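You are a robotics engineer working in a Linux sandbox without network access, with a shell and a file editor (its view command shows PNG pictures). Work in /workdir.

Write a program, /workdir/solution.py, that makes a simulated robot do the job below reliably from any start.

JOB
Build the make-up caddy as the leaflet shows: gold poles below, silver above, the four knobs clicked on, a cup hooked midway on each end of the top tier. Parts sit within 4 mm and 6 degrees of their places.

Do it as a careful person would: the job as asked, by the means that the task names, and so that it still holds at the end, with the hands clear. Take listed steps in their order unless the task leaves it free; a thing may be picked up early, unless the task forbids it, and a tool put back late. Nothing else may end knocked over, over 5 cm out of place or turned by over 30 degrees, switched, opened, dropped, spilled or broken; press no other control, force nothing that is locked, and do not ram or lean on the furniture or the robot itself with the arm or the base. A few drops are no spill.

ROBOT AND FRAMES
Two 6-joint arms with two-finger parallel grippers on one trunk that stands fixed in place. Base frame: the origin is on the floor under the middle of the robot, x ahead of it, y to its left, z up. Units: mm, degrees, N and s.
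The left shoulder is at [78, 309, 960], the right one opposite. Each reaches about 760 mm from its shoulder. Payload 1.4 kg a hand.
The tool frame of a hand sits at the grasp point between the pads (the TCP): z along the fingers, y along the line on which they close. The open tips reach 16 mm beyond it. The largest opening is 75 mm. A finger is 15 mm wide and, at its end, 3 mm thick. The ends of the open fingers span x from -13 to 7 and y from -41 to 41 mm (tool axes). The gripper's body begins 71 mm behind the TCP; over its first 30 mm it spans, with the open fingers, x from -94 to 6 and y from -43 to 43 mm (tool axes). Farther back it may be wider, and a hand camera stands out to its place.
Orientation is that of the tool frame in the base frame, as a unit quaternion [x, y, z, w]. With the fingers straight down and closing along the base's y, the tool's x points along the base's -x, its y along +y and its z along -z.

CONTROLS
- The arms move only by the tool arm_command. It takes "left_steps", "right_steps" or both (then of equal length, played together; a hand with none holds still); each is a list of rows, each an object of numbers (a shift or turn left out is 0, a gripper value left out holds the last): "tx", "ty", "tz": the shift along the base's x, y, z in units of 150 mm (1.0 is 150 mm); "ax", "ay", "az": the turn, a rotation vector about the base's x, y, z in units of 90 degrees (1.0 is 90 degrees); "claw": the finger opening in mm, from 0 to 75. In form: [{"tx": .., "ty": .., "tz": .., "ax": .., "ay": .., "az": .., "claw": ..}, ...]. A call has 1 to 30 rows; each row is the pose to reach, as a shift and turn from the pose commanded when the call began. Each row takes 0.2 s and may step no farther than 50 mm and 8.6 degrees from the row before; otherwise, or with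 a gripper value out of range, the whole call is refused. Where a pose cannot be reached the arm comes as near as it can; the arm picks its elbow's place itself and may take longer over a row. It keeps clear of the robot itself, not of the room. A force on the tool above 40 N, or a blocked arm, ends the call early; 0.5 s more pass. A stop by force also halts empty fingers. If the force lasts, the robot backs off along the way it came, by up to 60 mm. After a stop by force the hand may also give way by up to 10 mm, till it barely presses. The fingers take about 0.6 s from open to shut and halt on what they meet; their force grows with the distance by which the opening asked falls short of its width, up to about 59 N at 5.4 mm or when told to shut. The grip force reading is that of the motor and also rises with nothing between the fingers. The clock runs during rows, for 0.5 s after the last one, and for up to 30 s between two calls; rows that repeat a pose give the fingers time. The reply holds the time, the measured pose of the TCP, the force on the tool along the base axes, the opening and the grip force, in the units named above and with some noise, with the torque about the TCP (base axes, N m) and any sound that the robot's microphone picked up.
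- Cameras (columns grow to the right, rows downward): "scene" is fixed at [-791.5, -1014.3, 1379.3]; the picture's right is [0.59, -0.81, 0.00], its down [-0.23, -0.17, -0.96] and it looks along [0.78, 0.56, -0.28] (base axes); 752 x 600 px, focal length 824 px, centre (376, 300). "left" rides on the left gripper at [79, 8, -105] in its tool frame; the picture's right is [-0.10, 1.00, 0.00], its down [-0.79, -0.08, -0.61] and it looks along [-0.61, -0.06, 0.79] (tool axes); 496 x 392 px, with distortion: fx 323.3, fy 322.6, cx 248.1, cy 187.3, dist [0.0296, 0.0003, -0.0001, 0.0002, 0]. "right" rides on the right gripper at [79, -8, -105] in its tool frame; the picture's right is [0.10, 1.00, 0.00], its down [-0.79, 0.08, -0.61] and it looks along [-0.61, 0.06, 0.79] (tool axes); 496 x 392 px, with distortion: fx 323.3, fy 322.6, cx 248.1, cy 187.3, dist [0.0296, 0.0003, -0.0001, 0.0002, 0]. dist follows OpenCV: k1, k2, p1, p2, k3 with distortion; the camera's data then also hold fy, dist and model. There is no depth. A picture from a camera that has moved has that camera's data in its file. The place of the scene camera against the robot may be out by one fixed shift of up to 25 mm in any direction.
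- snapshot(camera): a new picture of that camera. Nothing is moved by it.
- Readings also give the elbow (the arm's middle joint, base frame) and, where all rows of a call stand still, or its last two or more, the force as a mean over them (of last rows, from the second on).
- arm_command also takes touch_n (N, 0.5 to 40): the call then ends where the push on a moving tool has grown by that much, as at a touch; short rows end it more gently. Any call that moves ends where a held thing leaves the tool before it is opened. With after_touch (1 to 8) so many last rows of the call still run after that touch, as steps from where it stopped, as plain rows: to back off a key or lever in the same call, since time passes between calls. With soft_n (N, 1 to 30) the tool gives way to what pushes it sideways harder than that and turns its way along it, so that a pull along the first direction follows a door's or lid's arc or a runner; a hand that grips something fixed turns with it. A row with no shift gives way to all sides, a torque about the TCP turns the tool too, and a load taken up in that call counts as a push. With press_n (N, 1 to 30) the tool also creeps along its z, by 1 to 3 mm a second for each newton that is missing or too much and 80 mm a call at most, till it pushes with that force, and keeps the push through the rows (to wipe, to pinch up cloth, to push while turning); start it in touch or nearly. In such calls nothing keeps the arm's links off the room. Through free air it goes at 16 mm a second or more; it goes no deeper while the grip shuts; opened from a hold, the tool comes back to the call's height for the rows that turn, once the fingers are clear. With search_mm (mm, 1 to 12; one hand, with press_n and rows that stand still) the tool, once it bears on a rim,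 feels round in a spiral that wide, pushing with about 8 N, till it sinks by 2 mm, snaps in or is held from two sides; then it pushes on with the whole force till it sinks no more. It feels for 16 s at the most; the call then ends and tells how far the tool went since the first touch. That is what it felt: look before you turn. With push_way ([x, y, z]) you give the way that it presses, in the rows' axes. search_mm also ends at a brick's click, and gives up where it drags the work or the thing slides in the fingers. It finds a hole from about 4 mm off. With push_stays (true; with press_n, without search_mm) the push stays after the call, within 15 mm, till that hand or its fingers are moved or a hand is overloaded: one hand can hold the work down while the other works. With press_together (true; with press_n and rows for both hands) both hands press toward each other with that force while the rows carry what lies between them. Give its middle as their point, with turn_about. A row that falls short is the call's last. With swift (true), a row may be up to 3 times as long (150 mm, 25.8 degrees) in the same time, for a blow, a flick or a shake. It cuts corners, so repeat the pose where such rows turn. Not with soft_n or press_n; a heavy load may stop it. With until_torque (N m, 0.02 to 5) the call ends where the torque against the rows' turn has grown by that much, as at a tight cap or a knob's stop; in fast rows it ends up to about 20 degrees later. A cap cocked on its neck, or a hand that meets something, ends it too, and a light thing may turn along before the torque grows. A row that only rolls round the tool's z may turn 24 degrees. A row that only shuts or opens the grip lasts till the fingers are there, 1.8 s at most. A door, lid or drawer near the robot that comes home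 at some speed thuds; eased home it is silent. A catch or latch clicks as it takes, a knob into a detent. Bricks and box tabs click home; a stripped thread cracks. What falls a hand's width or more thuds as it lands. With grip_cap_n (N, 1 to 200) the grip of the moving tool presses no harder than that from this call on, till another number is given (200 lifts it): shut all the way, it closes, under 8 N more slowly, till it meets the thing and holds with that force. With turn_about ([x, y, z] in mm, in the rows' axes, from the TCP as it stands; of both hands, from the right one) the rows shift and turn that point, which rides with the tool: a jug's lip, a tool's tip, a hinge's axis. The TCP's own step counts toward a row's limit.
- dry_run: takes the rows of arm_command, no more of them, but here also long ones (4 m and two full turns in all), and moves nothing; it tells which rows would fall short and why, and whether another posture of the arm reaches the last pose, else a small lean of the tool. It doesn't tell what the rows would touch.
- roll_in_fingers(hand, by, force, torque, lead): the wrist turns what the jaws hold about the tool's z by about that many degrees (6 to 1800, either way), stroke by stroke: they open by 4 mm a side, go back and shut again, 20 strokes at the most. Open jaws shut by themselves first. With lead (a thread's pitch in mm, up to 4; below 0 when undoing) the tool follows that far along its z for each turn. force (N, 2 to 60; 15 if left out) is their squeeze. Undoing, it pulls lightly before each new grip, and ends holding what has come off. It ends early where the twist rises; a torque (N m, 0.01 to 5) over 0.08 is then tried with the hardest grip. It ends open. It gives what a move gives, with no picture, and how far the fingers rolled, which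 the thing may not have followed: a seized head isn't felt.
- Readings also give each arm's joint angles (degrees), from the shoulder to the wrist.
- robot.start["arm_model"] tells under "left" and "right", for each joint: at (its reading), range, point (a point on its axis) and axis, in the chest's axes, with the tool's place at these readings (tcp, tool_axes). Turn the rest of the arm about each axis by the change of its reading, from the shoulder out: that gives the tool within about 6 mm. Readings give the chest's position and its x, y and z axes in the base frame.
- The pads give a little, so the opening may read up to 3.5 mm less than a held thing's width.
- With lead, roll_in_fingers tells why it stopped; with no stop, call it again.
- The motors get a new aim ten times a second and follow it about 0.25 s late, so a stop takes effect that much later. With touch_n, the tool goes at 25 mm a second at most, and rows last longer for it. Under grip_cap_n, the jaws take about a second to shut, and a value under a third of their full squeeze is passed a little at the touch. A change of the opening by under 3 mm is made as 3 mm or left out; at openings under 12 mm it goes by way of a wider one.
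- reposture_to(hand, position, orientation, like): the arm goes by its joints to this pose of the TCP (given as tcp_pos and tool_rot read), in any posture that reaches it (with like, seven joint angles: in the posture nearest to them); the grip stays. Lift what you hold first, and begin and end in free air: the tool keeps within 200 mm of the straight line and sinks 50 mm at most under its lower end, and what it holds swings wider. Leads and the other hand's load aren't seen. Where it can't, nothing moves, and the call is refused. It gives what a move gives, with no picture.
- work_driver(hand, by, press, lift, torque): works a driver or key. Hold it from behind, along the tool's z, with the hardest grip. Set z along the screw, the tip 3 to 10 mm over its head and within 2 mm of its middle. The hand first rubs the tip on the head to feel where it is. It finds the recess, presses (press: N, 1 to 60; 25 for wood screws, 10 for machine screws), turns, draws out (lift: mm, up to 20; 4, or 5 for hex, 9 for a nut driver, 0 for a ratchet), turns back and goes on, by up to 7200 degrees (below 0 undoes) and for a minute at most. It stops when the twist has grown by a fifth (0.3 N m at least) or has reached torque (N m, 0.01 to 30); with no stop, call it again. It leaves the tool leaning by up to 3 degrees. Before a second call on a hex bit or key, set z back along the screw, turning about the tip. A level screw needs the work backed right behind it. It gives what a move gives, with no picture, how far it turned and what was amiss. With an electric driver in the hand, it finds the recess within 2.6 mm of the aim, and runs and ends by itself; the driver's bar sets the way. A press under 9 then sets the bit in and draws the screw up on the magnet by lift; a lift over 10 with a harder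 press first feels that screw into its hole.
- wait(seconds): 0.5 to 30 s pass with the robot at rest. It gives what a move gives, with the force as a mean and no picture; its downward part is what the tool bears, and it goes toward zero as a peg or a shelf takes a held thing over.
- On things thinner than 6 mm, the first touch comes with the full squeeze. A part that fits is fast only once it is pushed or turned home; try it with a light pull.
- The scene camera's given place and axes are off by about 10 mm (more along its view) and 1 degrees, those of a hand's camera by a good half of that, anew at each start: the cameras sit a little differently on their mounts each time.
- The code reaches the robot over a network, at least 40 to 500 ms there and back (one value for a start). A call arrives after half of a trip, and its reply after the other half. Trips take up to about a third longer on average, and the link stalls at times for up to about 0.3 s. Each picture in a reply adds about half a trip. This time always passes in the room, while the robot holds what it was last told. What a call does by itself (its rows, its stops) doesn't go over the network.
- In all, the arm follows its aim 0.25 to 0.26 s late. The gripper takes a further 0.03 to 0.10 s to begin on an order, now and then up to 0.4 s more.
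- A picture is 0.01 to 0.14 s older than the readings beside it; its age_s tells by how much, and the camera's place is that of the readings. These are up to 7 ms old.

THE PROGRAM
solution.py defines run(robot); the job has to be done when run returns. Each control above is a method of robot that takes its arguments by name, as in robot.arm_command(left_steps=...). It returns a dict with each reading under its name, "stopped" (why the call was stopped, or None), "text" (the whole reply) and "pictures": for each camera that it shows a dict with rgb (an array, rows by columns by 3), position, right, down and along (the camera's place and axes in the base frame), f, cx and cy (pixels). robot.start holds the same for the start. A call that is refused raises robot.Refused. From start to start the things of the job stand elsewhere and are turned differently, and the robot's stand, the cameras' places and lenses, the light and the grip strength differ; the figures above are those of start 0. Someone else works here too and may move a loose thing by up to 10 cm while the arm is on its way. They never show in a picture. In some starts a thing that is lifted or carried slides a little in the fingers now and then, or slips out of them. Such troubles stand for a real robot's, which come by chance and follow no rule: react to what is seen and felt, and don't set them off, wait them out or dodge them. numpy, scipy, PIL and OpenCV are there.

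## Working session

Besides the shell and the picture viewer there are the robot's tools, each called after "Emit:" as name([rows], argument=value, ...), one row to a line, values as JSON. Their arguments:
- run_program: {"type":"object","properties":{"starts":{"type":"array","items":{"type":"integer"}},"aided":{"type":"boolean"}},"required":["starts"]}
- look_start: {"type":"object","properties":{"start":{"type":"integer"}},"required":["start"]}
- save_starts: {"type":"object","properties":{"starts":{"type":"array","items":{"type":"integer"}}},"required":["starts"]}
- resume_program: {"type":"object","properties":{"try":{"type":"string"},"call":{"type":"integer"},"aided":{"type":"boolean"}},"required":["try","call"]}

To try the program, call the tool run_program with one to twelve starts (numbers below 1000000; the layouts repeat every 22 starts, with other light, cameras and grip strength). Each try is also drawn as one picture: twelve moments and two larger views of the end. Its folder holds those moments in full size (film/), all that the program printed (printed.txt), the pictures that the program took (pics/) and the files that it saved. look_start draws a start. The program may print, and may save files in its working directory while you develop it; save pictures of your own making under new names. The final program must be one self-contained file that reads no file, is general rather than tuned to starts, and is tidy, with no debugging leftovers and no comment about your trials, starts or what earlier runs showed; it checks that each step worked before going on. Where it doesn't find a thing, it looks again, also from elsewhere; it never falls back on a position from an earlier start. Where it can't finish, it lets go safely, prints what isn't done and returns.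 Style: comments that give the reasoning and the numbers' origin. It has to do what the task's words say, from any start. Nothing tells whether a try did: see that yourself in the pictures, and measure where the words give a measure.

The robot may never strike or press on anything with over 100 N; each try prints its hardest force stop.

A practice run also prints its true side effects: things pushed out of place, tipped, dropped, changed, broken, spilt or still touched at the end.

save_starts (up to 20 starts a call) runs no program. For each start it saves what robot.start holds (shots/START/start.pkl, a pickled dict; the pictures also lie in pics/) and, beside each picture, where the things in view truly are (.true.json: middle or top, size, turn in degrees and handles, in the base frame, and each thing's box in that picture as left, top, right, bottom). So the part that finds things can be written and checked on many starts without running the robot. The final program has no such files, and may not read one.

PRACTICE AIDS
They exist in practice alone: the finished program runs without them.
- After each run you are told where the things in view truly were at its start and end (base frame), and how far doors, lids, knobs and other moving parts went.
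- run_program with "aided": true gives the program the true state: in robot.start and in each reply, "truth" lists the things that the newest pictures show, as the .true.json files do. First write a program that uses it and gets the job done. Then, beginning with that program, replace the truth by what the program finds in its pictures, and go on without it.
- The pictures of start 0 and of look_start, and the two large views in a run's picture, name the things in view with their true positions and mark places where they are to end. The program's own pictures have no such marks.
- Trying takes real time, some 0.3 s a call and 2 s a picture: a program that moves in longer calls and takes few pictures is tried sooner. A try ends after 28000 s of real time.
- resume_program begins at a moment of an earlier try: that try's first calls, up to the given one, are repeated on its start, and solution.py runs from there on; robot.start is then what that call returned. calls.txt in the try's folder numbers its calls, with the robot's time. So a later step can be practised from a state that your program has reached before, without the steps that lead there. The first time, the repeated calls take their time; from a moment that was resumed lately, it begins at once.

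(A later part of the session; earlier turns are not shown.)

```bash
cd /workdir; cp -r dev/src tmp/src_v5; wc -l dev/src/*.py; cat dev/src/10_geometry.py dev/src/20_shapes.py
```

```text
   175 dev/src/10_geometry.py
   172 dev/src/20_shapes.py
   105 dev/src/30_filter.py
   247 dev/src/40_vision.py
   166 dev/src/50_finding.py
   102 dev/src/60_arm.py
   319 dev/src/70_planning.py
   380 dev/src/80_bench.py
   526 dev/src/90_job.py
  2192 total
"""Builds the three-tier make-up caddy with two soft arms and their hand cameras.

The arms' readings are centimetres off at the fingertips, and the fits are tighter than a
millimetre. So everything is done by sight: outlines of known parts are matched to the edges in
the hand cameras' pictures, and one Kalman filter holds the parts' poses together with the errors
of the arms. While one hand fits a part, the other watches from the side.

Units are mm and degrees. A pose is a 4 x 4 matrix; most functions also take stacks of them.
"""
import collections
import copy
import functools
import itertools
import math

import cv2
import numpy as np
from scipy.sparse.csgraph import dijkstra
from scipy.spatial import cKDTree
from scipy.spatial.transform import Rotation

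X, Y, Z = 0, 1, 2


# ---------------------------------------------------------------------------------------- poses

def shift(x=0.0, y=0.0, z=0.0):
    x, y, z = np.broadcast_arrays(x, y, z)
    T = np.tile(np.eye(4), x.shape + (1, 1))
    T[..., X, 3], T[..., Y, 3], T[..., Z, 3] = x, y, z
    return T


def turn(axis, degrees):
    a, i, j = np.radians(degrees), (axis + 1) % 3, (axis + 2) % 3
    T = np.tile(np.eye(4), np.shape(a) + (1, 1))
    T[..., i, i] = T[..., j, j] = np.cos(a)
    T[..., j, i], T[..., i, j] = np.sin(a), -np.sin(a)
    return T


def pose(axes, place):
    """The pose with these (nearly) square axes as its columns."""
    u, _, v = np.linalg.svd(axes)
    T = shift(*place)
    T[:3, :3] = u @ v
    return T


def inverse(T):
    out = np.array(T)
    out[..., :3, :3] = np.swapaxes(T[..., :3, :3], -1, -2)
    out[..., :3, 3:] = -out[..., :3, :3] @ T[..., :3, 3:]
    return out


def apply(T, points):
    points = np.asarray(points, float)
    place = T[..., None, :3, 3] if points.ndim > 1 else T[..., :3, 3]
    return points @ np.swapaxes(T[..., :3, :3], -1, -2) + place


def twist(v):
    """The pose for a shift v[:3] and a rotation vector v[3:]."""
    T = shift(*v[:3])
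    T[:3, :3] = cv2.Rodrigues(np.radians(np.asarray(v[3:], float)))[0]
    return T


def untwist(T):
    return np.r_[T[:3, 3], Rotation.from_matrix(T[:3, :3]).as_rotvec(degrees=True)]


def step_between(A, B):
    """The shift and the turn about A's origin that lead from A to B, in the outer axes."""
    return np.r_[B[:3, 3] - A[:3, 3], untwist(B @ inverse(A))[3:]]


def stepped(A, step):
    T = twist(np.r_[0, 0, 0, step[3:]]) @ A
    T[:3, 3] = A[:3, 3] + step[:3]
    return T


def adjoint(T):
    """Carries a small twist from T's own frame to the outer one."""
    R, out = T[:3, :3], np.zeros((6, 6))
    out[:3, :3] = out[3:, 3:] = R
    out[:3, 3:] = np.radians(cross(T[:3, 3], R.T).T)
    return out


def cross(a, b):
    return a[..., [Y, Z, X]] * b[..., [Z, X, Y]] - a[..., [Z, X, Y]] * b[..., [Y, Z, X]]


def norm(v):
    return np.sqrt((v * v).sum(-1))


def unit(v):
    return v / (norm(v)[..., None] + 1e-9)


def grid(*ranges):
    """Every combination of the values, as one flat array for each range."""
    return [a.ravel() for a in np.meshgrid(*ranges, indexing="ij")]


# ------------------------------------------------------------------------------ the arms' build

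# Lengths and ranges from robot.start["arm_model"]. The joints are counted so that both arms obey
# the same formulas: yaw, shoulder, elbow, wrist pitch, wrist side, roll.
SIDES = {"left": 1, "right": -1}
UPPER_ARM, FOREARM, ELBOW_BEND, WRIST, HAND, TCP_OFFSET = 264.0, 252.24, 13.76, 74.0, 166.3, 44.0
JOINT_AXES = (Z, Y, Y, Y, X, Z)
JOINT_LOW = np.array([-148, -88, ELBOW_BEND + 12, -88, -88, -118])   # the elbow never quite straight
JOINT_HIGH = np.array([148, 118, 175, 88, 88, 118])
DOWN = turn(Y, 180)
FLANGE_TO_TOOL = shift(-TCP_OFFSET, 0, -HAND) @ DOWN


def shoulder(side):
    return np.array([60.0, 300.0 * side, 960.0])


def link_steps(side, q):
    """From each joint's frame to the next."""
    q = np.moveaxis(q, -1, 0)
    return [shift(*shoulder(side)) @ turn(Z, q[0]),
            shift(x=20) @ turn(Y, q[1]),
            shift(z=UPPER_ARM) @ turn(Y, q[2] - ELBOW_BEND),
            shift(z=FOREARM) @ turn(Y, q[3] + ELBOW_BEND - 180),
            shift(z=-WRIST) @ turn(X, q[4]),
            turn(Z, q[5])]


def link_frames(side, q):
    """The six joints' frames, and the tool's as the last."""
    return list(itertools.accumulate(link_steps(side, q) + [FLANGE_TO_TOOL], np.matmul))


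def forward(side, q):
    return link_frames(side, q)[-1]


def backward(side, T):
    """The joints for a tool pose, elbow up. Out of reach, the elbow comes out straight."""
    flange = T @ inverse(FLANGE_TO_TOOL)
    x, y, z = np.moveaxis(flange[..., :3, 3] - shoulder(side), -1, 0)
    yaw = np.degrees(np.arctan2(y, x))
    M = turn(Z, -yaw) @ flange
    pitch = np.arctan2(M[..., 0, 2], M[..., 2, 2])
    out, up = np.hypot(x, y) - 20 + WRIST * np.sin(pitch), z + WRIST * np.cos(pitch)
    cosine = (out ** 2 + up ** 2 - UPPER_ARM ** 2 - FOREARM ** 2) / (2 * UPPER_ARM * FOREARM)
    elbow = np.arccos(np.clip(cosine, -1, 1))
    lean = np.arctan2(out, up) - np.arctan2(FOREARM * np.sin(elbow), UPPER_ARM + FOREARM * np.cos(elbow))
    rest = np.degrees([lean, elbow, pitch - lean - elbow, np.arcsin(np.clip(-M[..., 1, 2], -1, 1)),
                       np.arctan2(M[..., 1, 0], M[..., 1, 1])])
    return np.stack([yaw, *rest], -1) + [0, 0, ELBOW_BEND, 180 - ELBOW_BEND, 0, 0]


def joint_margin(q):
    return np.minimum(q - JOINT_LOW, JOINT_HIGH - q).min(-1)


def pointing(heading, tilt):
    """Fingers that close level, tilted from straight down toward the heading, camera behind."""
    return turn(Z, heading) @ turn(Y, -np.asarray(tilt)) @ DOWN


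def camera_mount(side):
    """The hand camera in the tool frame, as the task gives it."""
    axes = [[-0.0974 * side, 0.9952, 0], [-0.787, -0.077 * side, -0.612], [-0.609, -0.0598 * side, 0.7907]]
    return pose(np.transpose(axes), [79.3, 7.9 * side, -104.6])
# --------------------------------------------------------------------------------------- shapes

OUTLINE, BORE, CREASE = 1, 2, 3     # how an edge shows: against the background, dark inside, anyhow


class Shape:
    """A mesh of lofts. A loft is a list of (ring of points, how that ring shows as an edge); it runs
    from the underside outward, up and inward, so that all faces look out."""

    def __init__(self, *lofts):
        points, faces, edges = [], [], []
        for loft in lofts:
            n, first_point, first_face = len(loft[0][0]), len(points), len(faces)
            for ring, _ in loft:
                points.extend(ring)
            for k, i in itertools.product(range(len(loft) - 1), range(n)):
                j, p, f = (i + 1) % n, first_point + k * n, first_face + k * n
                faces.append([p + i, p + j, p + n + j, p + n + i])
                edges.append([p + j, p + n + j, f + i, f + j, 0])
                if k:
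                    edges.append([p + i, p + j, f + i, f - n + i, loft[k][1]])
        self.points, self.faces, self.edges = np.array(points), np.array(faces), np.array(edges)
        corners = self.points[self.faces]
        self.normals = cross(corners[:, 2] - corners[:, 0], corners[:, 3] - corners[:, 1])
        self.face_middles = corners.mean(1)
        self.middle = (self.points.min(0) + self.points.max(0)) / 2
        self.radius = norm(self.points - self.middle).max()

    def facing(self, eye):
        return ((eye - self.face_middles) * self.normals).sum(1) > 0

    def skin(self, spacing):
        """Points all over the surface, about this far apart."""
        cloud = []
        for a, b, c, d in self.points[self.faces]:
            u, v = (np.linspace(0, 1, int(2 * length / spacing) + 2)
                    for length in (max(norm(b - a), norm(c - d)), max(norm(d - a), norm(c - b))))
            u, v = (w[:, None] for w in grid(u, v))
            cloud.append((a * (1 - u) + b * u) * (1 - v) + (d * (1 - u) + c * u) * v)
        cloud = np.concatenate(cloud)
        return cloud[np.unique(np.round(cloud / spacing), axis=0, return_index=True)[1]]


def round_loft(profile, at=(0, 0), n=20):
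    """From (radius, height[, edge]) rows. The polygon is widened to the circle's mean radius."""
    a, widen = np.arange(n) * 2 * np.pi / n, 2 / (1 + math.cos(math.pi / n))
    ring = np.c_[np.cos(a), np.sin(a), np.zeros(n)] * widen
    return [(ring * max(r, 0.001) + [*at, z], sum(edge)) for r, z, *edge in profile]


def square_loft(half_x, half_y, radius, profile, at=(0, 0)):
    """A rectangle with round corners, from (inset, height[, edge]) rows; it is capped at both ends."""
    a = np.pi / 2 * np.add(*grid(range(4), np.linspace(0, 1, 4)))
    signs = np.repeat([(1, 1), (-1, 1), (-1, -1), (1, -1)], 4, axis=0)
    rings = []
    for inset, z, *edge in profile:
        r = max(radius - inset, 0.01)
        xy = signs * [half_x - inset - r, half_y - inset - r] + r * np.c_[np.cos(a), np.sin(a)]
        rings.append((np.c_[xy + at, np.full(16, z)], sum(edge)))
    return capped(rings)


def capped(rings):
    first, last = ((r.mean(0) + 0.001 * (r - r.mean(0)), 0) for r in (rings[0][0], rings[-1][0]))
    return [first, *rings, last]


def box(x, y, z):
    """The eight corners for three (from, to) pairs."""
    return np.array(list(itertools.product(x, y, z)), float)


# ---------------------------------------------------------------------------------------- parts

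# All sizes were measured by fitting these shapes to close pictures of the kit.
TRAY_X, TRAY_Y, WALL = 100.0, 60.0, 2.0                 # half sizes of the base and the tiers
CORNERS = [(88.0, 48.0), (-88.0, 48.0), (-88.0, -48.0), (88.0, -48.0)]   # the poles' axes
BASE_RIM, SOCKET_TOP, SOCKET_FLOOR, TIER_RIM, BOSS_TOP = 42.0, 40.5, 21.0, 25.5, 12.5
POLE_RADIUS, PIN_RADIUS = 7.0, 3.8
GOLD_SHOULDER, GOLD_TIP, SILVER_SHOULDER, SILVER_TIP = 89.0, 118.0, 65.3, 87.0
BALL_RADIUS, BALL_HEIGHT, STEM_RADIUS = 10.5, 25.5, 7.7
CUP_X, CUP_Y, CUP_RIM, HOOK_X, HOOK_TOP, LIP_END = 17.0, 22.2, 42.0, 25.1, 44.5, 28.0
MAT_X, MAT_Y, MAT_THICKNESS, MAT_TOP = 160.0, 380.0, 9.0, 754.0
ROW_X, ROW_YS = -115.0, (189.0, 241.0, 293.0, 345.0)    # on the mat: gold poles in holders, silver ones opposite
PEG_YS = (75.0, 25.0, -25.0, -75.0, *(-y for y in ROW_YS))      # four bare pegs, and those under the silver poles


def tray_shape(bottom, rim, boss):
    walls = square_loft(TRAY_X, TRAY_Y, 8, [(3, bottom), (0.9, bottom + 0.9), (0, bottom + 3), (0, rim),
                                            (WALL, rim), (WALL, bottom + 2)])
    return Shape(walls, *(round_loft([(0, bottom + 2), *boss, (0, boss[-1][1])], at, 16) for at in CORNERS))


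def pole_shape(shoulder_height, tip):
    return Shape(round_loft([(0, 0), (POLE_RADIUS, 0), (POLE_RADIUS, shoulder_height, CREASE),
                             (PIN_RADIUS, shoulder_height), (PIN_RADIUS, tip - 2.3), (1.4, tip), (0, tip)]))


def knob_shape():
    arc = np.linspace(-math.acos(STEM_RADIUS / BALL_RADIUS), np.pi / 2, 12)
    ball = [(BALL_RADIUS * math.cos(a), BALL_HEIGHT + BALL_RADIUS * math.sin(a)) for a in arc]
    return Shape(round_loft([(0, 12), (4.2, 12), (4.2, 0, BORE), (STEM_RADIUS, 0), *ball]))


def cup_shape():
    """The hook is on the +x side: a plate on the rim, and a lip that hangs from it."""
    return Shape(square_loft(CUP_X, CUP_Y, 5, [(1, 0), (0, 1), (0, CUP_RIM), (2.8, CUP_RIM), (2.8, 2)]),
                 square_loft(5.3, 18.4, 0.5, [(0, CUP_RIM), (0, HOOK_TOP)], (HOOK_X - 5.3, 0)),
                 square_loft(1.0, 18.4, 0.5, [(0, LIP_END), (0, CUP_RIM)], (HOOK_X - 1, 0)))


# A finger's cross sections in the tool frame: z, then x of its front and back, then y of its
# inner and outer face counted from the pad.
FINGER = np.array([(-62, 5, -75, 4, 24), (-45, 5, -63.7, 3.3, 22.7), (-9.4, 5.4, -30.5, 0.8, 7.6),
                   (16, 6.5, -7.2, -0.2, 2.4)])


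def finger_shape(side):
    rings = [np.array([[front, side * outer, z], [back, side * outer, z], [back, side * inner, z],
                       [front, side * inner, z]])[::side] for z, front, back, inner, outer in FINGER]
    return Shape(capped([(ring, 0) for ring in rings]))


class Kind:
    """What all parts of one sort share. `colour` weighs red, green and blue so that the part stands out."""

    def __init__(self, name, shape, colour=None):
        self.name, self.shape, self.colour = name, shape, colour
        self.skin = shape.skin(2.5 if shape.radius < 200 else 100)


PINK, GOLDEN, GREEN, DARK = (1.5, -2.0, 0.5), (0.9, 0.4, -1.3), (-1.6, 1.6, 0.0), (-0.4, -0.4, -0.4)
BASE = Kind("base", tray_shape(15.5, BASE_RIM, [(10, 17.5), (10, 41), (8, 41), (6.9, 39.2, BORE), (6.9, 21)]), PINK)
TIER = Kind("tier", tray_shape(0, TIER_RIM, [(8, 2), (8, BOSS_TOP), (3.9, BOSS_TOP, BORE), (3.9, 2.5)]))
GOLD = Kind("gold pole", pole_shape(GOLD_SHOULDER, GOLD_TIP), GOLDEN)
SILVER = Kind("silver pole", pole_shape(SILVER_SHOULDER, SILVER_TIP))
KNOB = Kind("knob", knob_shape(), PINK)
CUP = Kind("cup", cup_shape(), PINK)
MAT = Kind("mat", Shape(square_loft(MAT_X, MAT_Y, 0.1, [(0, -0.1), (0, 0)])), GREEN)
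HOLDER = Kind("holder", Shape(round_loft([(0, 0), (12.7, 0), (12.7, 18), (0, 18)])), GOLDEN)
PEG = Kind("peg", Shape(round_loft([(0, 0), (3.8, 0), (3.8, 8), (0, 8)])), GOLDEN)
FINGERS = {side: Kind("finger", finger_shape(side), DARK) for side in (1, -1)}
BALL = unit(np.random.default_rng(0).normal(size=(100, 3)))         # points all over a unit sphere
BASE.skin = np.concatenate([BASE.skin] + [8 * BALL + [x, y, 8] for x, y in CORNERS])    # its grey feet


def arm_blocks(side, width):
    """Convex blocks that cover an arm, as (index into link_frames, corners)."""
    blocks = [(6, box((-94, 8), (-55, 55), (-101, -59))), (6, box((-80, -8), (-36, 36), (-190, -101))),
              (6, box((70, 100), (9 * side - 16, 9 * side + 16), (-134, -103))),
              (6, box((-8, 75), (-15, 15), (-130, -108))),
              (3, box((-35, 75), (-35, 35), (-110, 30))), (2, box((-35, 75), (-35, 35), (-30, FOREARM))),
              (1, box((-35, 35), (-40, 40), (0, UPPER_ARM + 35))), (0, box((-50, 55), (-50, 50), (-110, 40)))]
    for s, k in itertools.product((1, -1), range(3)):
        blocks.append((6, FINGERS[s].shape.points[4 * k + 4:4 * k + 12] + [0, s * width / 2, 0]))
    return blocks


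@functools.cache
def arm_balls(side, width):
    """Balls that fill an arm, as rows of (index into link_frames, x, y, z, radius)."""
    balls = [(6, x, y, -82, 21) for x in (-73, -43, -14) for y in (-28, 0, 28)]
    balls += [(6, 85, 9 * side + y, -119, 12) for y in (-7, 7)] + [(6, x, 6 * side, -119, 11) for x in (10, 28, 46, 64)]
    balls += [(6, -44, 0, -125, 36), (6, -44, 0, -165, 36), (3, 0, 0, 0, 45), (3, 0, 0, -70, 42), (3, 45, 0, -70, 42)]
    balls += [(2, -45 * (1 - k / 4), 0, FOREARM * k / 5, 45) for k in range(5)]
    balls += [(1, 0, 0, UPPER_ARM * k / 4, 50) for k in (2, 3, 4)]
    for z in (14.5, 11, 6, 0, -8, -18, -30, -44, -56):
        front, back, inner, outer = (np.interp(z, FINGER[:, 0], FINGER[:, k]) for k in range(1, 5))
        r = max(1.5, (outer - inner) / 2)
        for x, s in zip(*grid(np.linspace(front - r, back + r, 4 if z > -20 else 5), (1, -1))):
            balls.append((6, x, s * (width / 2 + inner + r), z, r))
    return np.array(balls)
```

```bash
cd /workdir; cat dev/src/30_filter.py dev/src/40_vision.py
```

```text
# -------------------------------------------------------------------------- the Kalman filter

def spread(along, about):
    """A covariance from the standard deviations along and about x, y and z (one number for all three)."""
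    return np.diag(np.r_[np.broadcast_to(along, 3), np.broadcast_to(about, 3)] ** 2.0)


class Belief:
    """The joint covariance of all uncertain poses, each with six numbers in its own frame."""

    def __init__(self):
        self.guesses, self.P = [], np.zeros((0, 0))

    def saved(self):
        return [guess.T for guess in self.guesses], self.P.copy()

    def restore(self, saved):
        for guess, T in zip(self.guesses, saved[0]):
            guess.T = T
        self.P = saved[1].copy()

    def forget_from(self, count):
        del self.guesses[count:]
        self.P = self.P[:6 * count, :6 * count].copy()

    def follow(self, chain):
        """The pose at the end of a chain of poses and guesses, and how the state twists it."""
        T, J = np.eye(4), np.zeros((6, len(self.P)))
        for link in chain:
            if isinstance(link, Guess):
                T = T @ link.T
                J[:, link.slot] = adjoint(T)
            else:
                T = T @ link
        return T, J


class Guess:
    """An uncertain pose."""

    def __init__(self, belief, T, covariance):
        self.belief, self.slot = belief, slice(len(belief.P), len(belief.P) + 6)
        belief.guesses.append(self)
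        belief.P = np.pad(belief.P, (0, 6))
        self.reset(T, covariance)

    def reset(self, T, covariance):
        self.fade(0)
        self.T = T
        self.loosen(covariance)

    def fade(self, share):
        self.belief.P[self.slot] *= share
        self.belief.P[:, self.slot] *= share

    def loosen(self, covariance):
        self.belief.P[self.slot, self.slot] += covariance


def end_of(chain):
    T = np.eye(4)
    for link in chain:
        T = T @ (link.T if isinstance(link, Guess) else link)
    return T


class Thing:
    """A part, posed in the frame of what carries it: the mat, a hand or another part."""

    def __init__(self, belief, kind, parent, T, covariance):
        self.kind, self.parent, self.guess = kind, parent, Guess(belief, T, covariance)
        self.seated = False         # whether it is home in its parent, so that they move as one

    def chain(self):
        return (self.parent.chain() if self.parent else []) + [self.guess]

    @property
    def T(self):
        return end_of(self.chain())

    @property
    def middle(self):
        return apply(self.T, self.kind.shape.middle)

    def doubt(self, along, about, frame=None):
        """A covariance along and about a frame's axes; by default the base's axes through the middle."""
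        to_own = adjoint(inverse(self.T) @ (shift(*self.middle) if frame is None else frame))
        return to_own @ spread(along, about) @ to_own.T

    def loosen(self, *doubt):
        self.guess.loosen(self.doubt(*doubt))

    def put(self, parent, T, *doubt):
        """Starts anew at T, carried by this parent."""
        self.parent = parent
        self.guess.reset(inverse(parent.T) @ T, spread(0, 0))
        self.loosen(*doubt)

    def root(self):
        """What moves when this thing is pushed. A cup slides along the wall that it hangs on."""
        return self.parent.root() if self.seated and self.kind is not CUP else self

    def rides_on(self, other):
        return self is other or self.parent is other or (
            isinstance(self.parent, Thing) and self.parent.rides_on(other))
# ------------------------------------------------------------------------------------- pictures

class View:
    """A hand camera's picture, with the chain that poses the camera and what the arms hide in it."""

    def __init__(self, picture, balance, chain, blocks):
        self.chain = chain
        self.height, self.width = picture["rgb"].shape[:2]
        self.f, self.c = np.array([picture["f"], picture["fy"]]), np.array([picture["cx"], picture["cy"]])
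        self.k1 = picture["dist"][0]
        self.rgb = picture["rgb"] * balance
        self.soft, self.chroma = cv2.GaussianBlur(self.rgb, (0, 0), 0.8), chroma(self.rgb)
        self.free_depth = np.full((self.height, self.width), 1e4, np.float32)
        to_camera = inverse(self.T)
        for corners in (apply(to_camera, block) for block in blocks):
            if norm(corners.mean(0)) > 35:          # not this camera's own housing
                self.cover(corners)
        # Their own edges must not be taken for a part's, so the arms hide 3 px more all round.
        self.free_depth = cv2.erode(self.free_depth, np.ones((7, 7), np.uint8))

    @property
    def T(self):
        return end_of(self.chain)

    def cover(self, corners):
        a, b = np.array(list(itertools.combinations(corners, 2))).transpose(1, 0, 2)
        cloud = np.concatenate([a + t * (b - a) for t in np.linspace(0, 1, 9)])
        cloud = cloud[cloud[:, Z] > 8]
        if len(cloud) > 2:
            mask = np.zeros(self.free_depth.shape, np.uint8)
            cv2.fillConvexPoly(mask, cv2.convexHull(self.pixels(cloud).round().astype(np.int32)), 1)
            self.free_depth[mask > 0] = np.minimum(self.free_depth[mask > 0], cloud[:, Z].min())

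    def pixels(self, seen):
        """Where points in the camera's frame show. Of the distortion only k1 amounts to anything."""
        xy = seen[..., :2] / np.maximum(seen[..., 2:], 1)
        return self.c + self.f * xy * (1 + self.k1 * np.minimum((xy * xy).sum(-1, keepdims=True), 1.5))

    def rays(self, pixels):
        xy = (pixels - self.c) / self.f
        return np.c_[xy / (1 + self.k1 * (xy * xy).sum(-1, keepdims=True)), np.ones(len(xy))]

    def shows(self, pixels, depth):
        column, row = np.moveaxis(pixels.round().astype(int), -1, 0)
        inside = (column > 3) & (row > 3) & (column < self.width - 4) & (row < self.height - 4) & (depth > 20)
        return inside & (depth < self.free_depth[row * inside, column * inside])


def sample(image, pixels):
    pixels = pixels.astype(np.float32)
    return cv2.remap(image, pixels[..., 0], pixels[..., 1], cv2.INTER_LINEAR, borderMode=cv2.BORDER_REPLICATE)


def chroma(rgb):
    """Red and blue against green, as logarithms: shade does not change them."""
    soft = cv2.GaussianBlur(rgb, (0, 0), 1.0) + 8
    return np.log(soft[..., 0] / soft[..., 1]), np.log(soft[..., 2] / soft[..., 1])


def white_balance(pictures):
    """Gains that take out a camera's colour cast: the bright, nearly grey pixels are table and wall."""
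    rgb = np.concatenate([picture["rgb"] for picture in pictures]).astype(np.float32)
    (red, blue), light = chroma(rgb), rgb.mean(2)
    grey = (light > np.percentile(light, 60)) & (light < 250) & (abs(red) < 0.25) & (abs(blue) < 0.3)
    return np.exp(np.float32([-np.median(red[grey]), 0, -np.median(blue[grey]) - 0.05]))


# -------------------------------------------------------------- matching outlines to pictures

CLEAR = 0.08        # a step of this share of the light is a sure edge
CHANCE = 0.35       # the share of a misplaced outline that still meets some edge


def front_triangles(shape, seen_pose):
    faces = shape.faces[shape.facing(inverse(seen_pose)[:3, 3])]
    return apply(seen_pose, shape.points)[np.r_[faces[:, [0, 1, 2]], faces[:, [0, 2, 3]]]]


def behind(triangles, points):
    """Which points lie over 1 mm behind one of the triangles; all in the camera's frame."""
    a, b, c = triangles.transpose(1, 0, 2)
    rays, inside = points.astype(np.float32), True
    for p, q in ((a, b), (b, c), (c, a)):
        inside = inside & (rays @ cross(p, q).T.astype(np.float32) < 0)
    i, j = np.nonzero(inside)
    normal = cross(b[j] - a[j], c[j] - a[j])
    share = (normal * a[j]).sum(1) / (normal * points[i]).sum(1)
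    hidden = np.zeros(len(points), bool)
    hidden[i[(1 - share) * norm(points[i]) > 1]] = True
    return hidden


class Sighting:
    """The edge points that one thing should show in one view, and the edges found near them."""

    def __init__(self, view, thing, seen_pose, own_triangles, other_triangles):
        self.view, self.thing, shape = view, thing, thing.kind.shape
        front = shape.facing(inverse(seen_pose)[:3, 3])
        start, end, face, other_face, shows_as = shape.edges.T
        rim = front[face] != front[other_face]
        corners = apply(seen_pose, shape.points)
        used = np.flatnonzero(rim | ((shows_as > 0) & front[face]))
        # One point every 3 px or so; the long outlines need fewer.
        a, b = corners[start[used]], corners[end[used]]
        depth = np.maximum((a[:, Z] + b[:, Z]) / 2, shape.radius)
        length = np.minimum(norm(view.pixels(a) - view.pixels(b)), norm(a - b) * view.f[0] / depth)
        marks = np.arange(1.5, length.sum(), np.clip(shape.radius / 25, 3, 6))
        k = np.searchsorted(np.cumsum(length), marks)
        points = a[k] + ((np.cumsum(length)[k] - marks) / length[k])[:, None] * (b - a)[k]
        pixels, edge = view.pixels(points), used[k]
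        along = unit(view.pixels(points + 0.5 * unit(b - a)[k]) - pixels)
        across = np.c_[-along[:, 1], along[:, 0]]
        outward = across * np.where(front[face[edge]], 1, -1)[:, None]
        keep = view.shows(pixels, points[:, Z])
        keep[keep] = ~behind(np.concatenate([own_triangles, *other_triangles]), points[keep])
        outline = keep & rim[edge]
        outline[outline] = ~behind(own_triangles, 3000 * view.rays((pixels + 2 * outward)[outline]))
        keep &= outline | (shows_as[edge] > 0)
        self.points = apply(inverse(seen_pose), points[keep])
        self.pixels, self.depth = pixels[keep], points[keep, Z]
        self.normals = np.where(outline[:, None], outward, across)[keep]
        self.shows_as = np.where(outline, OUTLINE, shows_as[edge])[keep]

    def strength(self, rise, level, shows_as):
        """How much the rises in colour along the normals look like the expected edges, as a share of the light."""
        brighter = rise.mean(2)
        strength = np.sqrt(brighter ** 2 + 2 * ((rise - brighter[..., None]) ** 2).sum(2))
        strength[shows_as == BORE] = brighter[shows_as == BORE]
        outline, colour = shows_as == OUTLINE, self.thing.kind.colour
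        if colour is GOLDEN:        # metal is nearly black at its rim, so its tint counts rather than its light
            inside, outside = ((rgb @ colour) / (rgb.mean(2) + 3) for rgb in (level - rise / 2, level + rise / 2))
            strength[outline] *= np.clip((inside - outside)[outline] / 0.4, 0.2, 1)
        elif colour:
            strength[outline] = -rise[outline] @ colour
        return strength / (level.mean(2) + 25)

    def votes(self, motions):
        """For each motion of the thing, how many more of its points then lie near edges than by chance."""
        every = len(self.points) // 40 + 1
        seen = apply(inverse(self.view.T) @ motions @ self.thing.T, self.points[::every]).swapaxes(0, 1)
        pixels, normals = self.view.pixels(seen), self.normals[::every, None]
        before, after = (sample(self.view.soft, pixels + k * normals) for k in (-1.5, 1.5))
        clear = np.clip(self.strength(after - before, (after + before) / 2, self.shows_as[::every]) / CLEAR, 0, 1)
        return every * ((clear - CHANCE) * self.view.shows(pixels, seen[..., Z])).sum(0)

    def search(self, reach):
        """Finds for each point the likeliest edge within `reach` px along its normal."""
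        half = int(max(2, reach / 2.5))                 # the filter's half width, in half pixels
        offsets = np.arange(-2 * math.ceil(reach) - half - 2, 2 * math.ceil(reach) + half + 3) / 2
        line = self.pixels[:, None] + offsets[:, None] * self.normals[:, None]
        along = (self.normals[:, ::-1] * [-1.2, 1.2])[:, None]
        profile = sum(sample(self.view.rgb, line + k * along) for k in (-1, 0, 1)) / 3
        sums = np.cumsum(np.pad(profile, ((0, 0), (1, 0), (0, 0))), 1)
        before, after = sums[:, half:-half - 1] - sums[:, :-2 * half - 1], sums[:, 2 * half + 1:] - sums[:, half + 1:-half]
        offsets, line = offsets[half:-half], line[:, half:-half]
        strength = self.strength((after - before) / half, profile[:, half:-half], self.shows_as)
        left, middle, right = strength[:, :-2], strength[:, 1:-1], strength[:, 2:]
        peak = (middle >= left) & (middle > right) & (middle > 0.018)       # above the grain
        peak &= self.view.shows(line[:, 1:-1], self.depth[:, None])
        merit = peak * np.minimum(middle, 0.15) * np.exp(-0.5 * (offsets[1:-1] / (0.6 * reach)) ** 2)
        best = np.arange(len(merit)), merit.argmax(1)
        curve = np.minimum(left[best] - 2 * middle[best] + right[best], -1e-9)
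        offset = offsets[1:-1][best[1]] + np.clip(0.25 * (left[best] - right[best]) / curve, -0.5, 0.5)
        self.found = self.pixels + offset[:, None] * self.normals
        self.weights = peak[best] * np.minimum(middle[best] / CLEAR, 1)
        self.reach = reach

    def geometry(self, belief):
        """The points in the camera's frame, their pixels' slopes by a twist of the thing, and its slope."""
        (camera, J_camera), (T, J_thing) = belief.follow(self.view.chain), belief.follow(self.thing.chain())
        seen_pose = inverse(camera) @ T
        seen = apply(seen_pose, self.points)
        scaled = self.normals * self.view.f / seen[:, Z:]
        slope = np.c_[scaled, -(scaled * seen[:, :Z]).sum(1) / seen[:, Z]] @ seen_pose[:3, :3]
        slope = np.c_[slope, np.radians(cross(self.points, slope))]
        return seen, slope, adjoint(inverse(T)) @ (J_thing - J_camera)

    def doubt(self, belief):
        """By how many pixels the points may be off (one standard deviation)."""
        _, slope, J = self.geometry(belief)
        return np.sqrt(np.percentile(((slope @ (J @ belief.P @ J.T)) * slope).sum(1), 80) + 1e-9)

    def evidence(self, belief, tolerance):
        """The normal equations that this sighting adds. Points beyond the tolerance fade out."""
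        seen, slope, J = self.geometry(belief)
        miss = ((self.view.pixels(seen) - self.found) * self.normals).sum(1)
        self.hits = (abs(miss) < 1.0) * np.minimum(2 * self.weights, 1)
        weights = self.weights / (1 + (miss / tolerance) ** 2) ** 2 / tolerance ** 2
        # Neighbouring points share their errors, so no sighting counts as more than 40 of them.
        weights *= min(1, 40 / (self.weights.sum() + 1e-9))
        # Blur makes outlines swell or shrink by some 0.25 px; that is solved for and dropped.
        slope = np.c_[slope, self.shows_as == OUTLINE]
        H, g = slope.T @ (slope * weights[:, None]), slope.T @ (weights * miss)
        swell = H[:6, 6] / (H[6, 6] + 0.25 ** -2)
        return J.T @ (H[:6, :6] - np.outer(swell, H[6, :6])) @ J, J.T @ (g[:6] - swell * g[6])


def sightings(view, things, wanted):
    """The sightings of the wanted things; `things` maps all that may hide them to their poses."""
    order, seen_poses = list(things), inverse(view.T) @ np.array(list(things.values()))
    middles = np.array([apply(T, thing.kind.shape.middle) for thing, T in zip(order, seen_poses)])
    sizes = np.arcsin(np.minimum(1, [thing.kind.shape.radius for thing in order] / norm(middles)))
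    triangles = functools.cache(lambda k: front_triangles(order[k].kind.shape, seen_poses[k]))
    found = []
    for k in np.flatnonzero(np.arccos(unit(middles)[:, Z]) - sizes < 0.8):      # half the picture's diagonal
        if order[k] in wanted:
            near = np.flatnonzero(np.arccos(unit(middles) @ unit(middles[k])) < sizes + sizes[k])
            others = [triangles(j) for j in near if j != k and order[j].kind is not MAT]
            found.append(Sighting(view, order[k], seen_poses[k], triangles(k), others))
    return [s for s in found if len(s.points) >= 6]


def fit(belief, views, things, wanted, widest=30, means=None):
    """An iterated Kalman update by the outlines of the wanted things. The search for edges begins as
    wide as the doubt asks and narrows to 2 px. It starts from the guesses as they stand, even if the
    prior has other `means`. Gives the last sightings."""
    means, size = means or belief.saved()[0], len(belief.P)
    change = np.concatenate([untwist(inverse(T) @ guess.T) for guess, T in zip(belief.guesses, means)])
    limit, doubts = widest / 0.7, {}
    while True:
        poses = {thing: thing.T for thing in things}
        seen = [s for view in views for s in sightings(view, poses, wanted)]
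        for s in seen:
            if (s.view, s.thing) not in doubts:
                doubts[s.view, s.thing] = 2 + 2.5 * s.doubt(belief)
        if not seen:
            return seen
        last = limit == 2
        limit = max(2, min(limit * 0.7, max(doubts.values())))
        for s in seen:
            s.search(min(limit, doubts[s.view, s.thing]))
        for narrowing in (1.0, 0.6, 0.4):
            H, g = map(sum, zip(*(s.evidence(belief, max(0.8, narrowing * s.reach)) for s in seen)))
            gain = np.eye(size) + belief.P @ H
            change = np.linalg.solve(gain, belief.P @ (H @ change - g))
            for guess, T in zip(belief.guesses, means):
                guess.T = T @ twist(change[guess.slot])
        if last:
            P = np.linalg.solve(gain, belief.P)
            belief.P = (P + P.T) / 2
            return seen


def agreement(seen, *things):
    """The share of the things' edge points that lie on edges, and how many points there are."""
    hits = np.concatenate([[]] + [s.hits for s in seen if s.thing in things])
    return hits.sum() / max(len(hits), 1), len(hits)
```

```bash
cd /workdir; cat dev/src/50_finding.py dev/src/60_arm.py
```

```text
# ------------------------------------------------------------------------------- finding parts

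CELL = 2.0          # the overhead maps' mm per cell


def colour_mask(view, colour):
    """Where the picture has a kind's colour. The limits lie midway between the kit's colours."""
    red, blue = view.chroma
    if colour is PINK:
        return (red > 0.2) & (blue > -0.07)
    if colour is GOLDEN:
        return (red > -0.15) & (blue < -0.5)
    return (red < -0.12) & (blue < -0.09)


def silhouette(view, thing):
    mask = np.zeros((view.height, view.width), np.uint8)
    seen = apply(inverse(view.T) @ thing.T, thing.kind.shape.points)
    if (seen[:, Z] > 20).sum() > 2:
        cv2.fillConvexPoly(mask, cv2.convexHull(view.pixels(seen[seen[:, Z] > 20]).round().astype(np.int32)), 1)
    return mask


def grown(mask, pixels):
    return cv2.dilate(mask, cv2.getStructuringElement(cv2.MORPH_ELLIPSE, (2 * pixels + 1,) * 2))


def overhead(views, kind, cells, known):
    """What the views show at these cells of a level plane, as a mean over the views. What really lies
    in the plane adds up; the rest smears out. For a coloured kind it is the share of views that show
    the colour. For the others it is the edges, as complex numbers that turn twice as fast as they do."""
    total, count = 0, 0
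    for view in views:
        seen = apply(inverse(view.T), cells)
        pixels = view.pixels(seen)
        valid = view.shows(pixels, seen[..., Z])
        alike = [silhouette(view, thing) for thing in known if thing.kind.colour is kind.colour]
        if alike:
            valid &= sample(grown(np.max(alike, 0), 3), pixels) == 0
        if kind.colour:
            value = sample(colour_mask(view, kind.colour).astype(np.float32), pixels)
        else:
            down, across = np.gradient(np.log(sample(view.rgb.mean(2), pixels) + 20))
            slope = down + 1j * across
            value = slope ** 2 / (abs(slope) ** 2 + 0.03 ** 2)
        total, count = total + value * valid, count + valid
    return total / (count + 0.5)


def template(kind, T):
    """What `overhead` gives for a part at pose T above the origin."""
    half = int((kind.shape.radius + 14) / CELL)
    inside = np.zeros((2 * half + 1,) * 2, np.uint8)
    cells = apply(T, kind.shape.points)[:, [Y, X]] / CELL + half
    cv2.fillConvexPoly(inside, cv2.convexHull((cells * 16).astype(np.int32)), 1, shift=4)
    if kind.colour:
        ring = cv2.dilate(inside, np.ones((11, 11))) - cv2.dilate(inside, np.ones((3, 3)))
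        return inside / inside.sum() - ring / ring.sum()
    down, across = np.gradient(cv2.GaussianBlur(inside.astype(float), (0, 0), 1.2))
    edges = (down + 1j * across) ** 2
    return edges / abs(edges).sum()


def resting_poses(kind):
    """The ways a part can rest on a level top, with its middle above the origin."""
    turns = [np.eye(4)]
    if kind in (GOLD, SILVER):
        turns.append(turn(Y, 90))
    if kind is KNOB:        # on its ball and the end of its stem
        turns.insert(0, turn(Y, 90 - math.degrees(math.asin((BALL_RADIUS - STEM_RADIUS) / BALL_HEIGHT))))
    if kind is CUP:
        turns += [turn(Y, -90), turn(X, 90), turn(X, -90), turn(Y, math.degrees(math.atan2(LIP_END, HOOK_X - CUP_X)))]
    poses = []
    for T in turns:
        x, y, _ = apply(T, kind.shape.middle)
        poses.append(shift(-x, -y, 0 if kind is BASE else -apply(T, kind.shape.points)[:, Z].min()) @ T)
    return poses


def correlate(image, kernel):
    parts = (np.real, np.imag) if np.iscomplexobj(image) else (np.real,)
    return sum(cv2.filter2D(part(image).astype(np.float32), -1, part(kernel).astype(np.float32),
                            borderType=cv2.BORDER_CONSTANT) for part in parts)


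def rough_poses(views, kind, xs, ys, floor, known):
    """Yields the likeliest places of a part that rests on this floor within the two ranges, each
    as a list of poses to try."""
    xs, ys, rests = np.arange(*xs, CELL), np.arange(*ys, CELL), resting_poses(kind)
    yaws = np.arange(0, 180, 4 if kind in (BASE, TIER) else 10)
    scores, best_yaws, maps = [], [], {}
    for rest in rests:
        heights = apply(rest, kind.shape.points)[:, Z]
        level = 8 * round((heights.max() if kind is TIER else (heights.min() + heights.max()) / 2) / 8)
        if level not in maps:
            cells = np.stack(np.meshgrid(xs, ys, [floor + level], indexing="ij"), -1)[:, :, 0]
            maps[level] = overhead(views, kind, cells, known) ** (3 if kind.colour else 1)
        by_yaw = np.array([correlate(maps[level], template(kind, turn(Z, yaw) @ rest)) for yaw in yaws])
        scores.append(by_yaw.max(0))
        best_yaws.append(yaws[by_yaw.argmax(0)])
    # The maps tell little of which way round a small part lies; the outlines decide that.
    spins = (0,) if kind in (BASE, TIER) else (0, 180) if kind in (GOLD, SILVER) else (0, 90, 180, 270)
    best, gap = np.max(scores, 0), int(0.8 * kind.shape.radius / CELL)
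    while best.max() > 0.05:
        i, j = np.unravel_index(best.argmax(), best.shape)
        yield [shift(xs[i], ys[j], floor) @ turn(Z, yaw[i, j] + spin) @ rest
               for rest, score, yaw in zip(rests, scores, best_yaws) if score[i, j] > 0.6 * best[i, j]
               for spin in spins]
        best[max(i - gap, 0):i + gap + 1, max(j - gap, 0):j + gap + 1] = 0


def colour_agreement(views, thing, others):
    """How well a thing's silhouette and the patch of its colour overlap, other things apart."""
    shared = total = 0
    for view in views:
        inside = silhouette(view, thing)
        counted = (grown(inside, 6) > 0) & (view.free_depth > norm(thing.middle - view.T[:3, 3]))
        if not counted.any():
            continue
        for other in others:
            if other.kind is not MAT and (other.kind.colour is PINK or other.kind in (GOLD, SILVER)) and (
                    norm(other.middle - thing.middle) < 130 + other.kind.shape.radius):
                counted &= grown(silhouette(view, other), 2) == 0
        coloured, inside = colour_mask(view, thing.kind.colour or GREEN)[counted], inside[counted] > 0
        if thing.kind.colour:
            shared, total = shared + (coloured & inside).sum(), total + (coloured | inside).sum()
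        else:
            shared, total = shared + (~coloured & inside).sum(), total + inside.sum()
    return shared / max(total, 1) if thing.kind is not SILVER else 1      # silver mirrors the mat


def match(views, kind, T, known, covariance):
    """Fits a part from pose T on, with the cameras held nearly fixed. Gives (merit from 0 to 1, pose)."""
    belief, middle, views = Belief(), shift(*kind.shape.middle), [copy.copy(view) for view in views]
    for view in views:
        view.chain = [view.T, Guess(belief, np.eye(4), spread(0.6, 0.1))]
    pivot = Thing(belief, kind, None, shift(*(T @ middle)[:3, 3]), covariance)
    thing = Thing(belief, kind, pivot, inverse(pivot.T) @ T, spread(0, 0))
    share, count = agreement(fit(belief, views, known + [thing], [thing]), thing)
    if any(norm(thing.middle - other.middle) < min(0.6 * min(kind.shape.radius, other.kind.shape.radius), 20 + 50 * (
            kind in (BASE, TIER))) for other in known if other.kind.shape.radius < 1.5 * kind.shape.radius):
        return 0, thing.T
    return share * count / (count + 10) * colour_agreement(views, thing, known), thing.T


def best_match(views, kind, poses, known, covariance):
    """Tries all the poses on the four nearest views that show the place, and the best two on eight."""
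    def distance(view):
        seen = apply(inverse(view.T) @ poses[0], kind.shape.middle)
        return norm(seen) + 1000 * (not view.shows(view.pixels(seen), seen[Z]))

    views = sorted(views, key=distance)
    for count in (4, 8):
        results = sorted((match(views[:count], kind, T, known, covariance) for T in poses), key=lambda r: -r[0])
        poses = [T for _, T in results[:2]]
    return results[0]


def rough_mat(views):
    """The mat lies about square to the robot; this finds the place that covers the most green."""
    xs, ys = np.arange(100, 1000, 10.0), np.arange(-800, 800, 10.0)
    cells = np.stack(np.meshgrid(xs, ys, [MAT_TOP], indexing="ij"), -1)[:, :, 0]
    green = np.minimum(overhead(views, MAT, cells, []), 0.6).astype(np.float32)
    covered = cv2.boxFilter(green, -1, (int(MAT_Y / 5) + 1, int(MAT_X / 5) + 1), borderType=cv2.BORDER_CONSTANT)
    i, j = np.unravel_index(covered.argmax(), covered.shape)
    return shift(xs[i], ys[j], MAT_TOP) if covered.max() > 0.15 else None
# ----------------------------------------------------------------------------------------- arms

# The arms' typical errors, from cameras posed against parts whose places were known: the stand leans
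# back, the arm's weight tips it forward again (degrees a mm of reach), and the fingers are shorter
# than read. The slop is what such fixed errors leave unexplained from posture to posture.
STAND, SAG, SHORTER = shift(z=-2.8) @ turn(Y, -0.95), 0.001, shift(z=-4.8)
SLOP = spread(1.2, 0.22)
# Measured by pressing on a fixed thing: N m a radian for each joint, and the mm a newton by which
# the arm bends beyond what its motors read.
JOINT_STIFFNESS, FLEX = np.array([400, 400, 600, 13, 10.5, 10]), 0.35


class Arm:
    """One arm's readings, and the guesses that lead from them to where its tool really is."""

    def __init__(self, belief, name):
        self.name, self.side = name, SIDES[name]
        self.stand = Guess(belief, STAND, spread((12, 2, 1.5), (0.15, 0.25, 0)))
        sizes = (0.4, 0.4, 0.5, 3.0, 1.5, 2.0)          # the task: mostly 2 to 6 degrees in all
        self.errors = [Guess(belief, np.eye(4), spread(0, np.eye(3)[axis] * size))
                       for axis, size in zip(JOINT_AXES, sizes)]
        self.slop = Guess(belief, np.eye(4), SLOP)
        self.mount = Guess(belief, camera_mount(self.side), spread(0, 0))       # until it is calibrated
        self.reading, self.q, self.width, self.force = None, None, 75.0, np.zeros(3)
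        self.bias = np.zeros(3)                         # its camera's places count from a zero up to 1 mm off
        self.opening, self.way_up = 75.0, None          # while down at a part: how wide to open, where to rise to
        self.sent = None                                # while it presses: where the command has got to
        self.balance, self.lens = None, None            # its camera's colour gains, and a view of the open hand

    def read(self, T):
        """Takes a new reading of the tool. The slop changes wholly over some 150 mm or 30 degrees."""
        if self.reading is not None:
            step = step_between(self.reading, T)
            share = math.exp(-norm(step[:3]) / 300 - norm(step[3:]) / 60)
            self.slop.fade(share)
            self.slop.loosen((1 - share ** 2) * SLOP)
            self.slop.T = twist(share * untwist(self.slop.T))
        self.reading, self.q = T, backward(self.side, T)

    def footing(self, tool):
        """The chain of poses that carries the arm while it reaches out to this pose of the tool."""
        x, y, _ = np.moveaxis(tool[..., :3, 3] - shoulder(self.side), -1, 0)
        sag = turn(X, -SAG * y) @ turn(Y, SAG * x)
        return [shift(*shoulder(self.side)), self.stand, sag @ shift(*-shoulder(self.side))]

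    def links(self):
        joints = [link for pair in zip(link_steps(self.side, self.q), self.errors) for link in pair]
        return self.footing(forward(self.side, self.q + self.offsets)) + joints + [FLANGE_TO_TOOL @ SHORTER]

    def chain(self):
        return self.links() + [self.slop]

    @property
    def T(self):
        return end_of(self.chain())

    @property
    def offsets(self):
        """True joint angles minus read ones."""
        return np.array([untwist(error.T)[3 + axis] for error, axis in zip(self.errors, JOINT_AXES)])

    def frames(self, q):
        """Where the joints and the tool really are at these read angles, the slop apart."""
        *joints, tool = link_frames(self.side, q + self.offsets)
        footing = end_of(self.footing(tool))
        return [footing @ T for T in (*joints, tool @ SHORTER)]

    def joints_for(self, T):
        """The read joint angles at which the real tool is at T, the slop apart."""
        tool = T
        for _ in range(2):
            tool = inverse(end_of(self.footing(tool))) @ T @ inverse(SHORTER)
        return backward(self.side, tool) - self.offsets

    def reading_for(self, T):
        return forward(self.side, self.joints_for(T @ inverse(self.slop.T)))

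    def lead_for(self, newtons):
        """By what step the command must lead the tool for it to press straight down that much harder."""
        frames = link_frames(self.side, self.q)
        torques = [T[:3, axis] @ cross(frames[-1][:3, 3] - T[:3, 3], np.array([0, 0, -newtons / 1000]))
                   for T, axis in zip(frames, JOINT_AXES)]
        ahead = forward(self.side, self.q + np.degrees(torques / JOINT_STIFFNESS))
        return step_between(self.reading, shift(z=-FLEX * newtons) @ ahead)

    def blocks(self):
        frames = self.frames(self.q)[:-1] + [self.T]
        return [apply(frames[link], corners) for link, corners in arm_blocks(self.side, self.width)]


def fit_fingers(arm, pictures, offset):
    """Poses an arm's camera by its fingers, in pictures keyed by the opening, starting so far from
    the given place. Gives the agreement, the pose and its covariance."""
    belief, seen = Belief(), []
    mount = Guess(belief, inverse(SHORTER) @ camera_mount(arm.side), spread(6, 0.45))
    for width, picture in pictures.items():
        fingers = [Thing(belief, FINGERS[s], None, shift(y=s * width / 2), spread(0.1, 0.05)) for s in (1, -1)]
        means, body = belief.saved()[0], arm_blocks(arm.side, width)[0][1]
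        if not seen:
            mount.T = shift(*offset) @ mount.T
        seen += fit(belief, [View(picture, arm.balance, [mount], [body])], fingers, fingers, means=means)
    return agreement(seen, *(s.thing for s in seen))[0], mount.T, belief.P[mount.slot, mount.slot]
```

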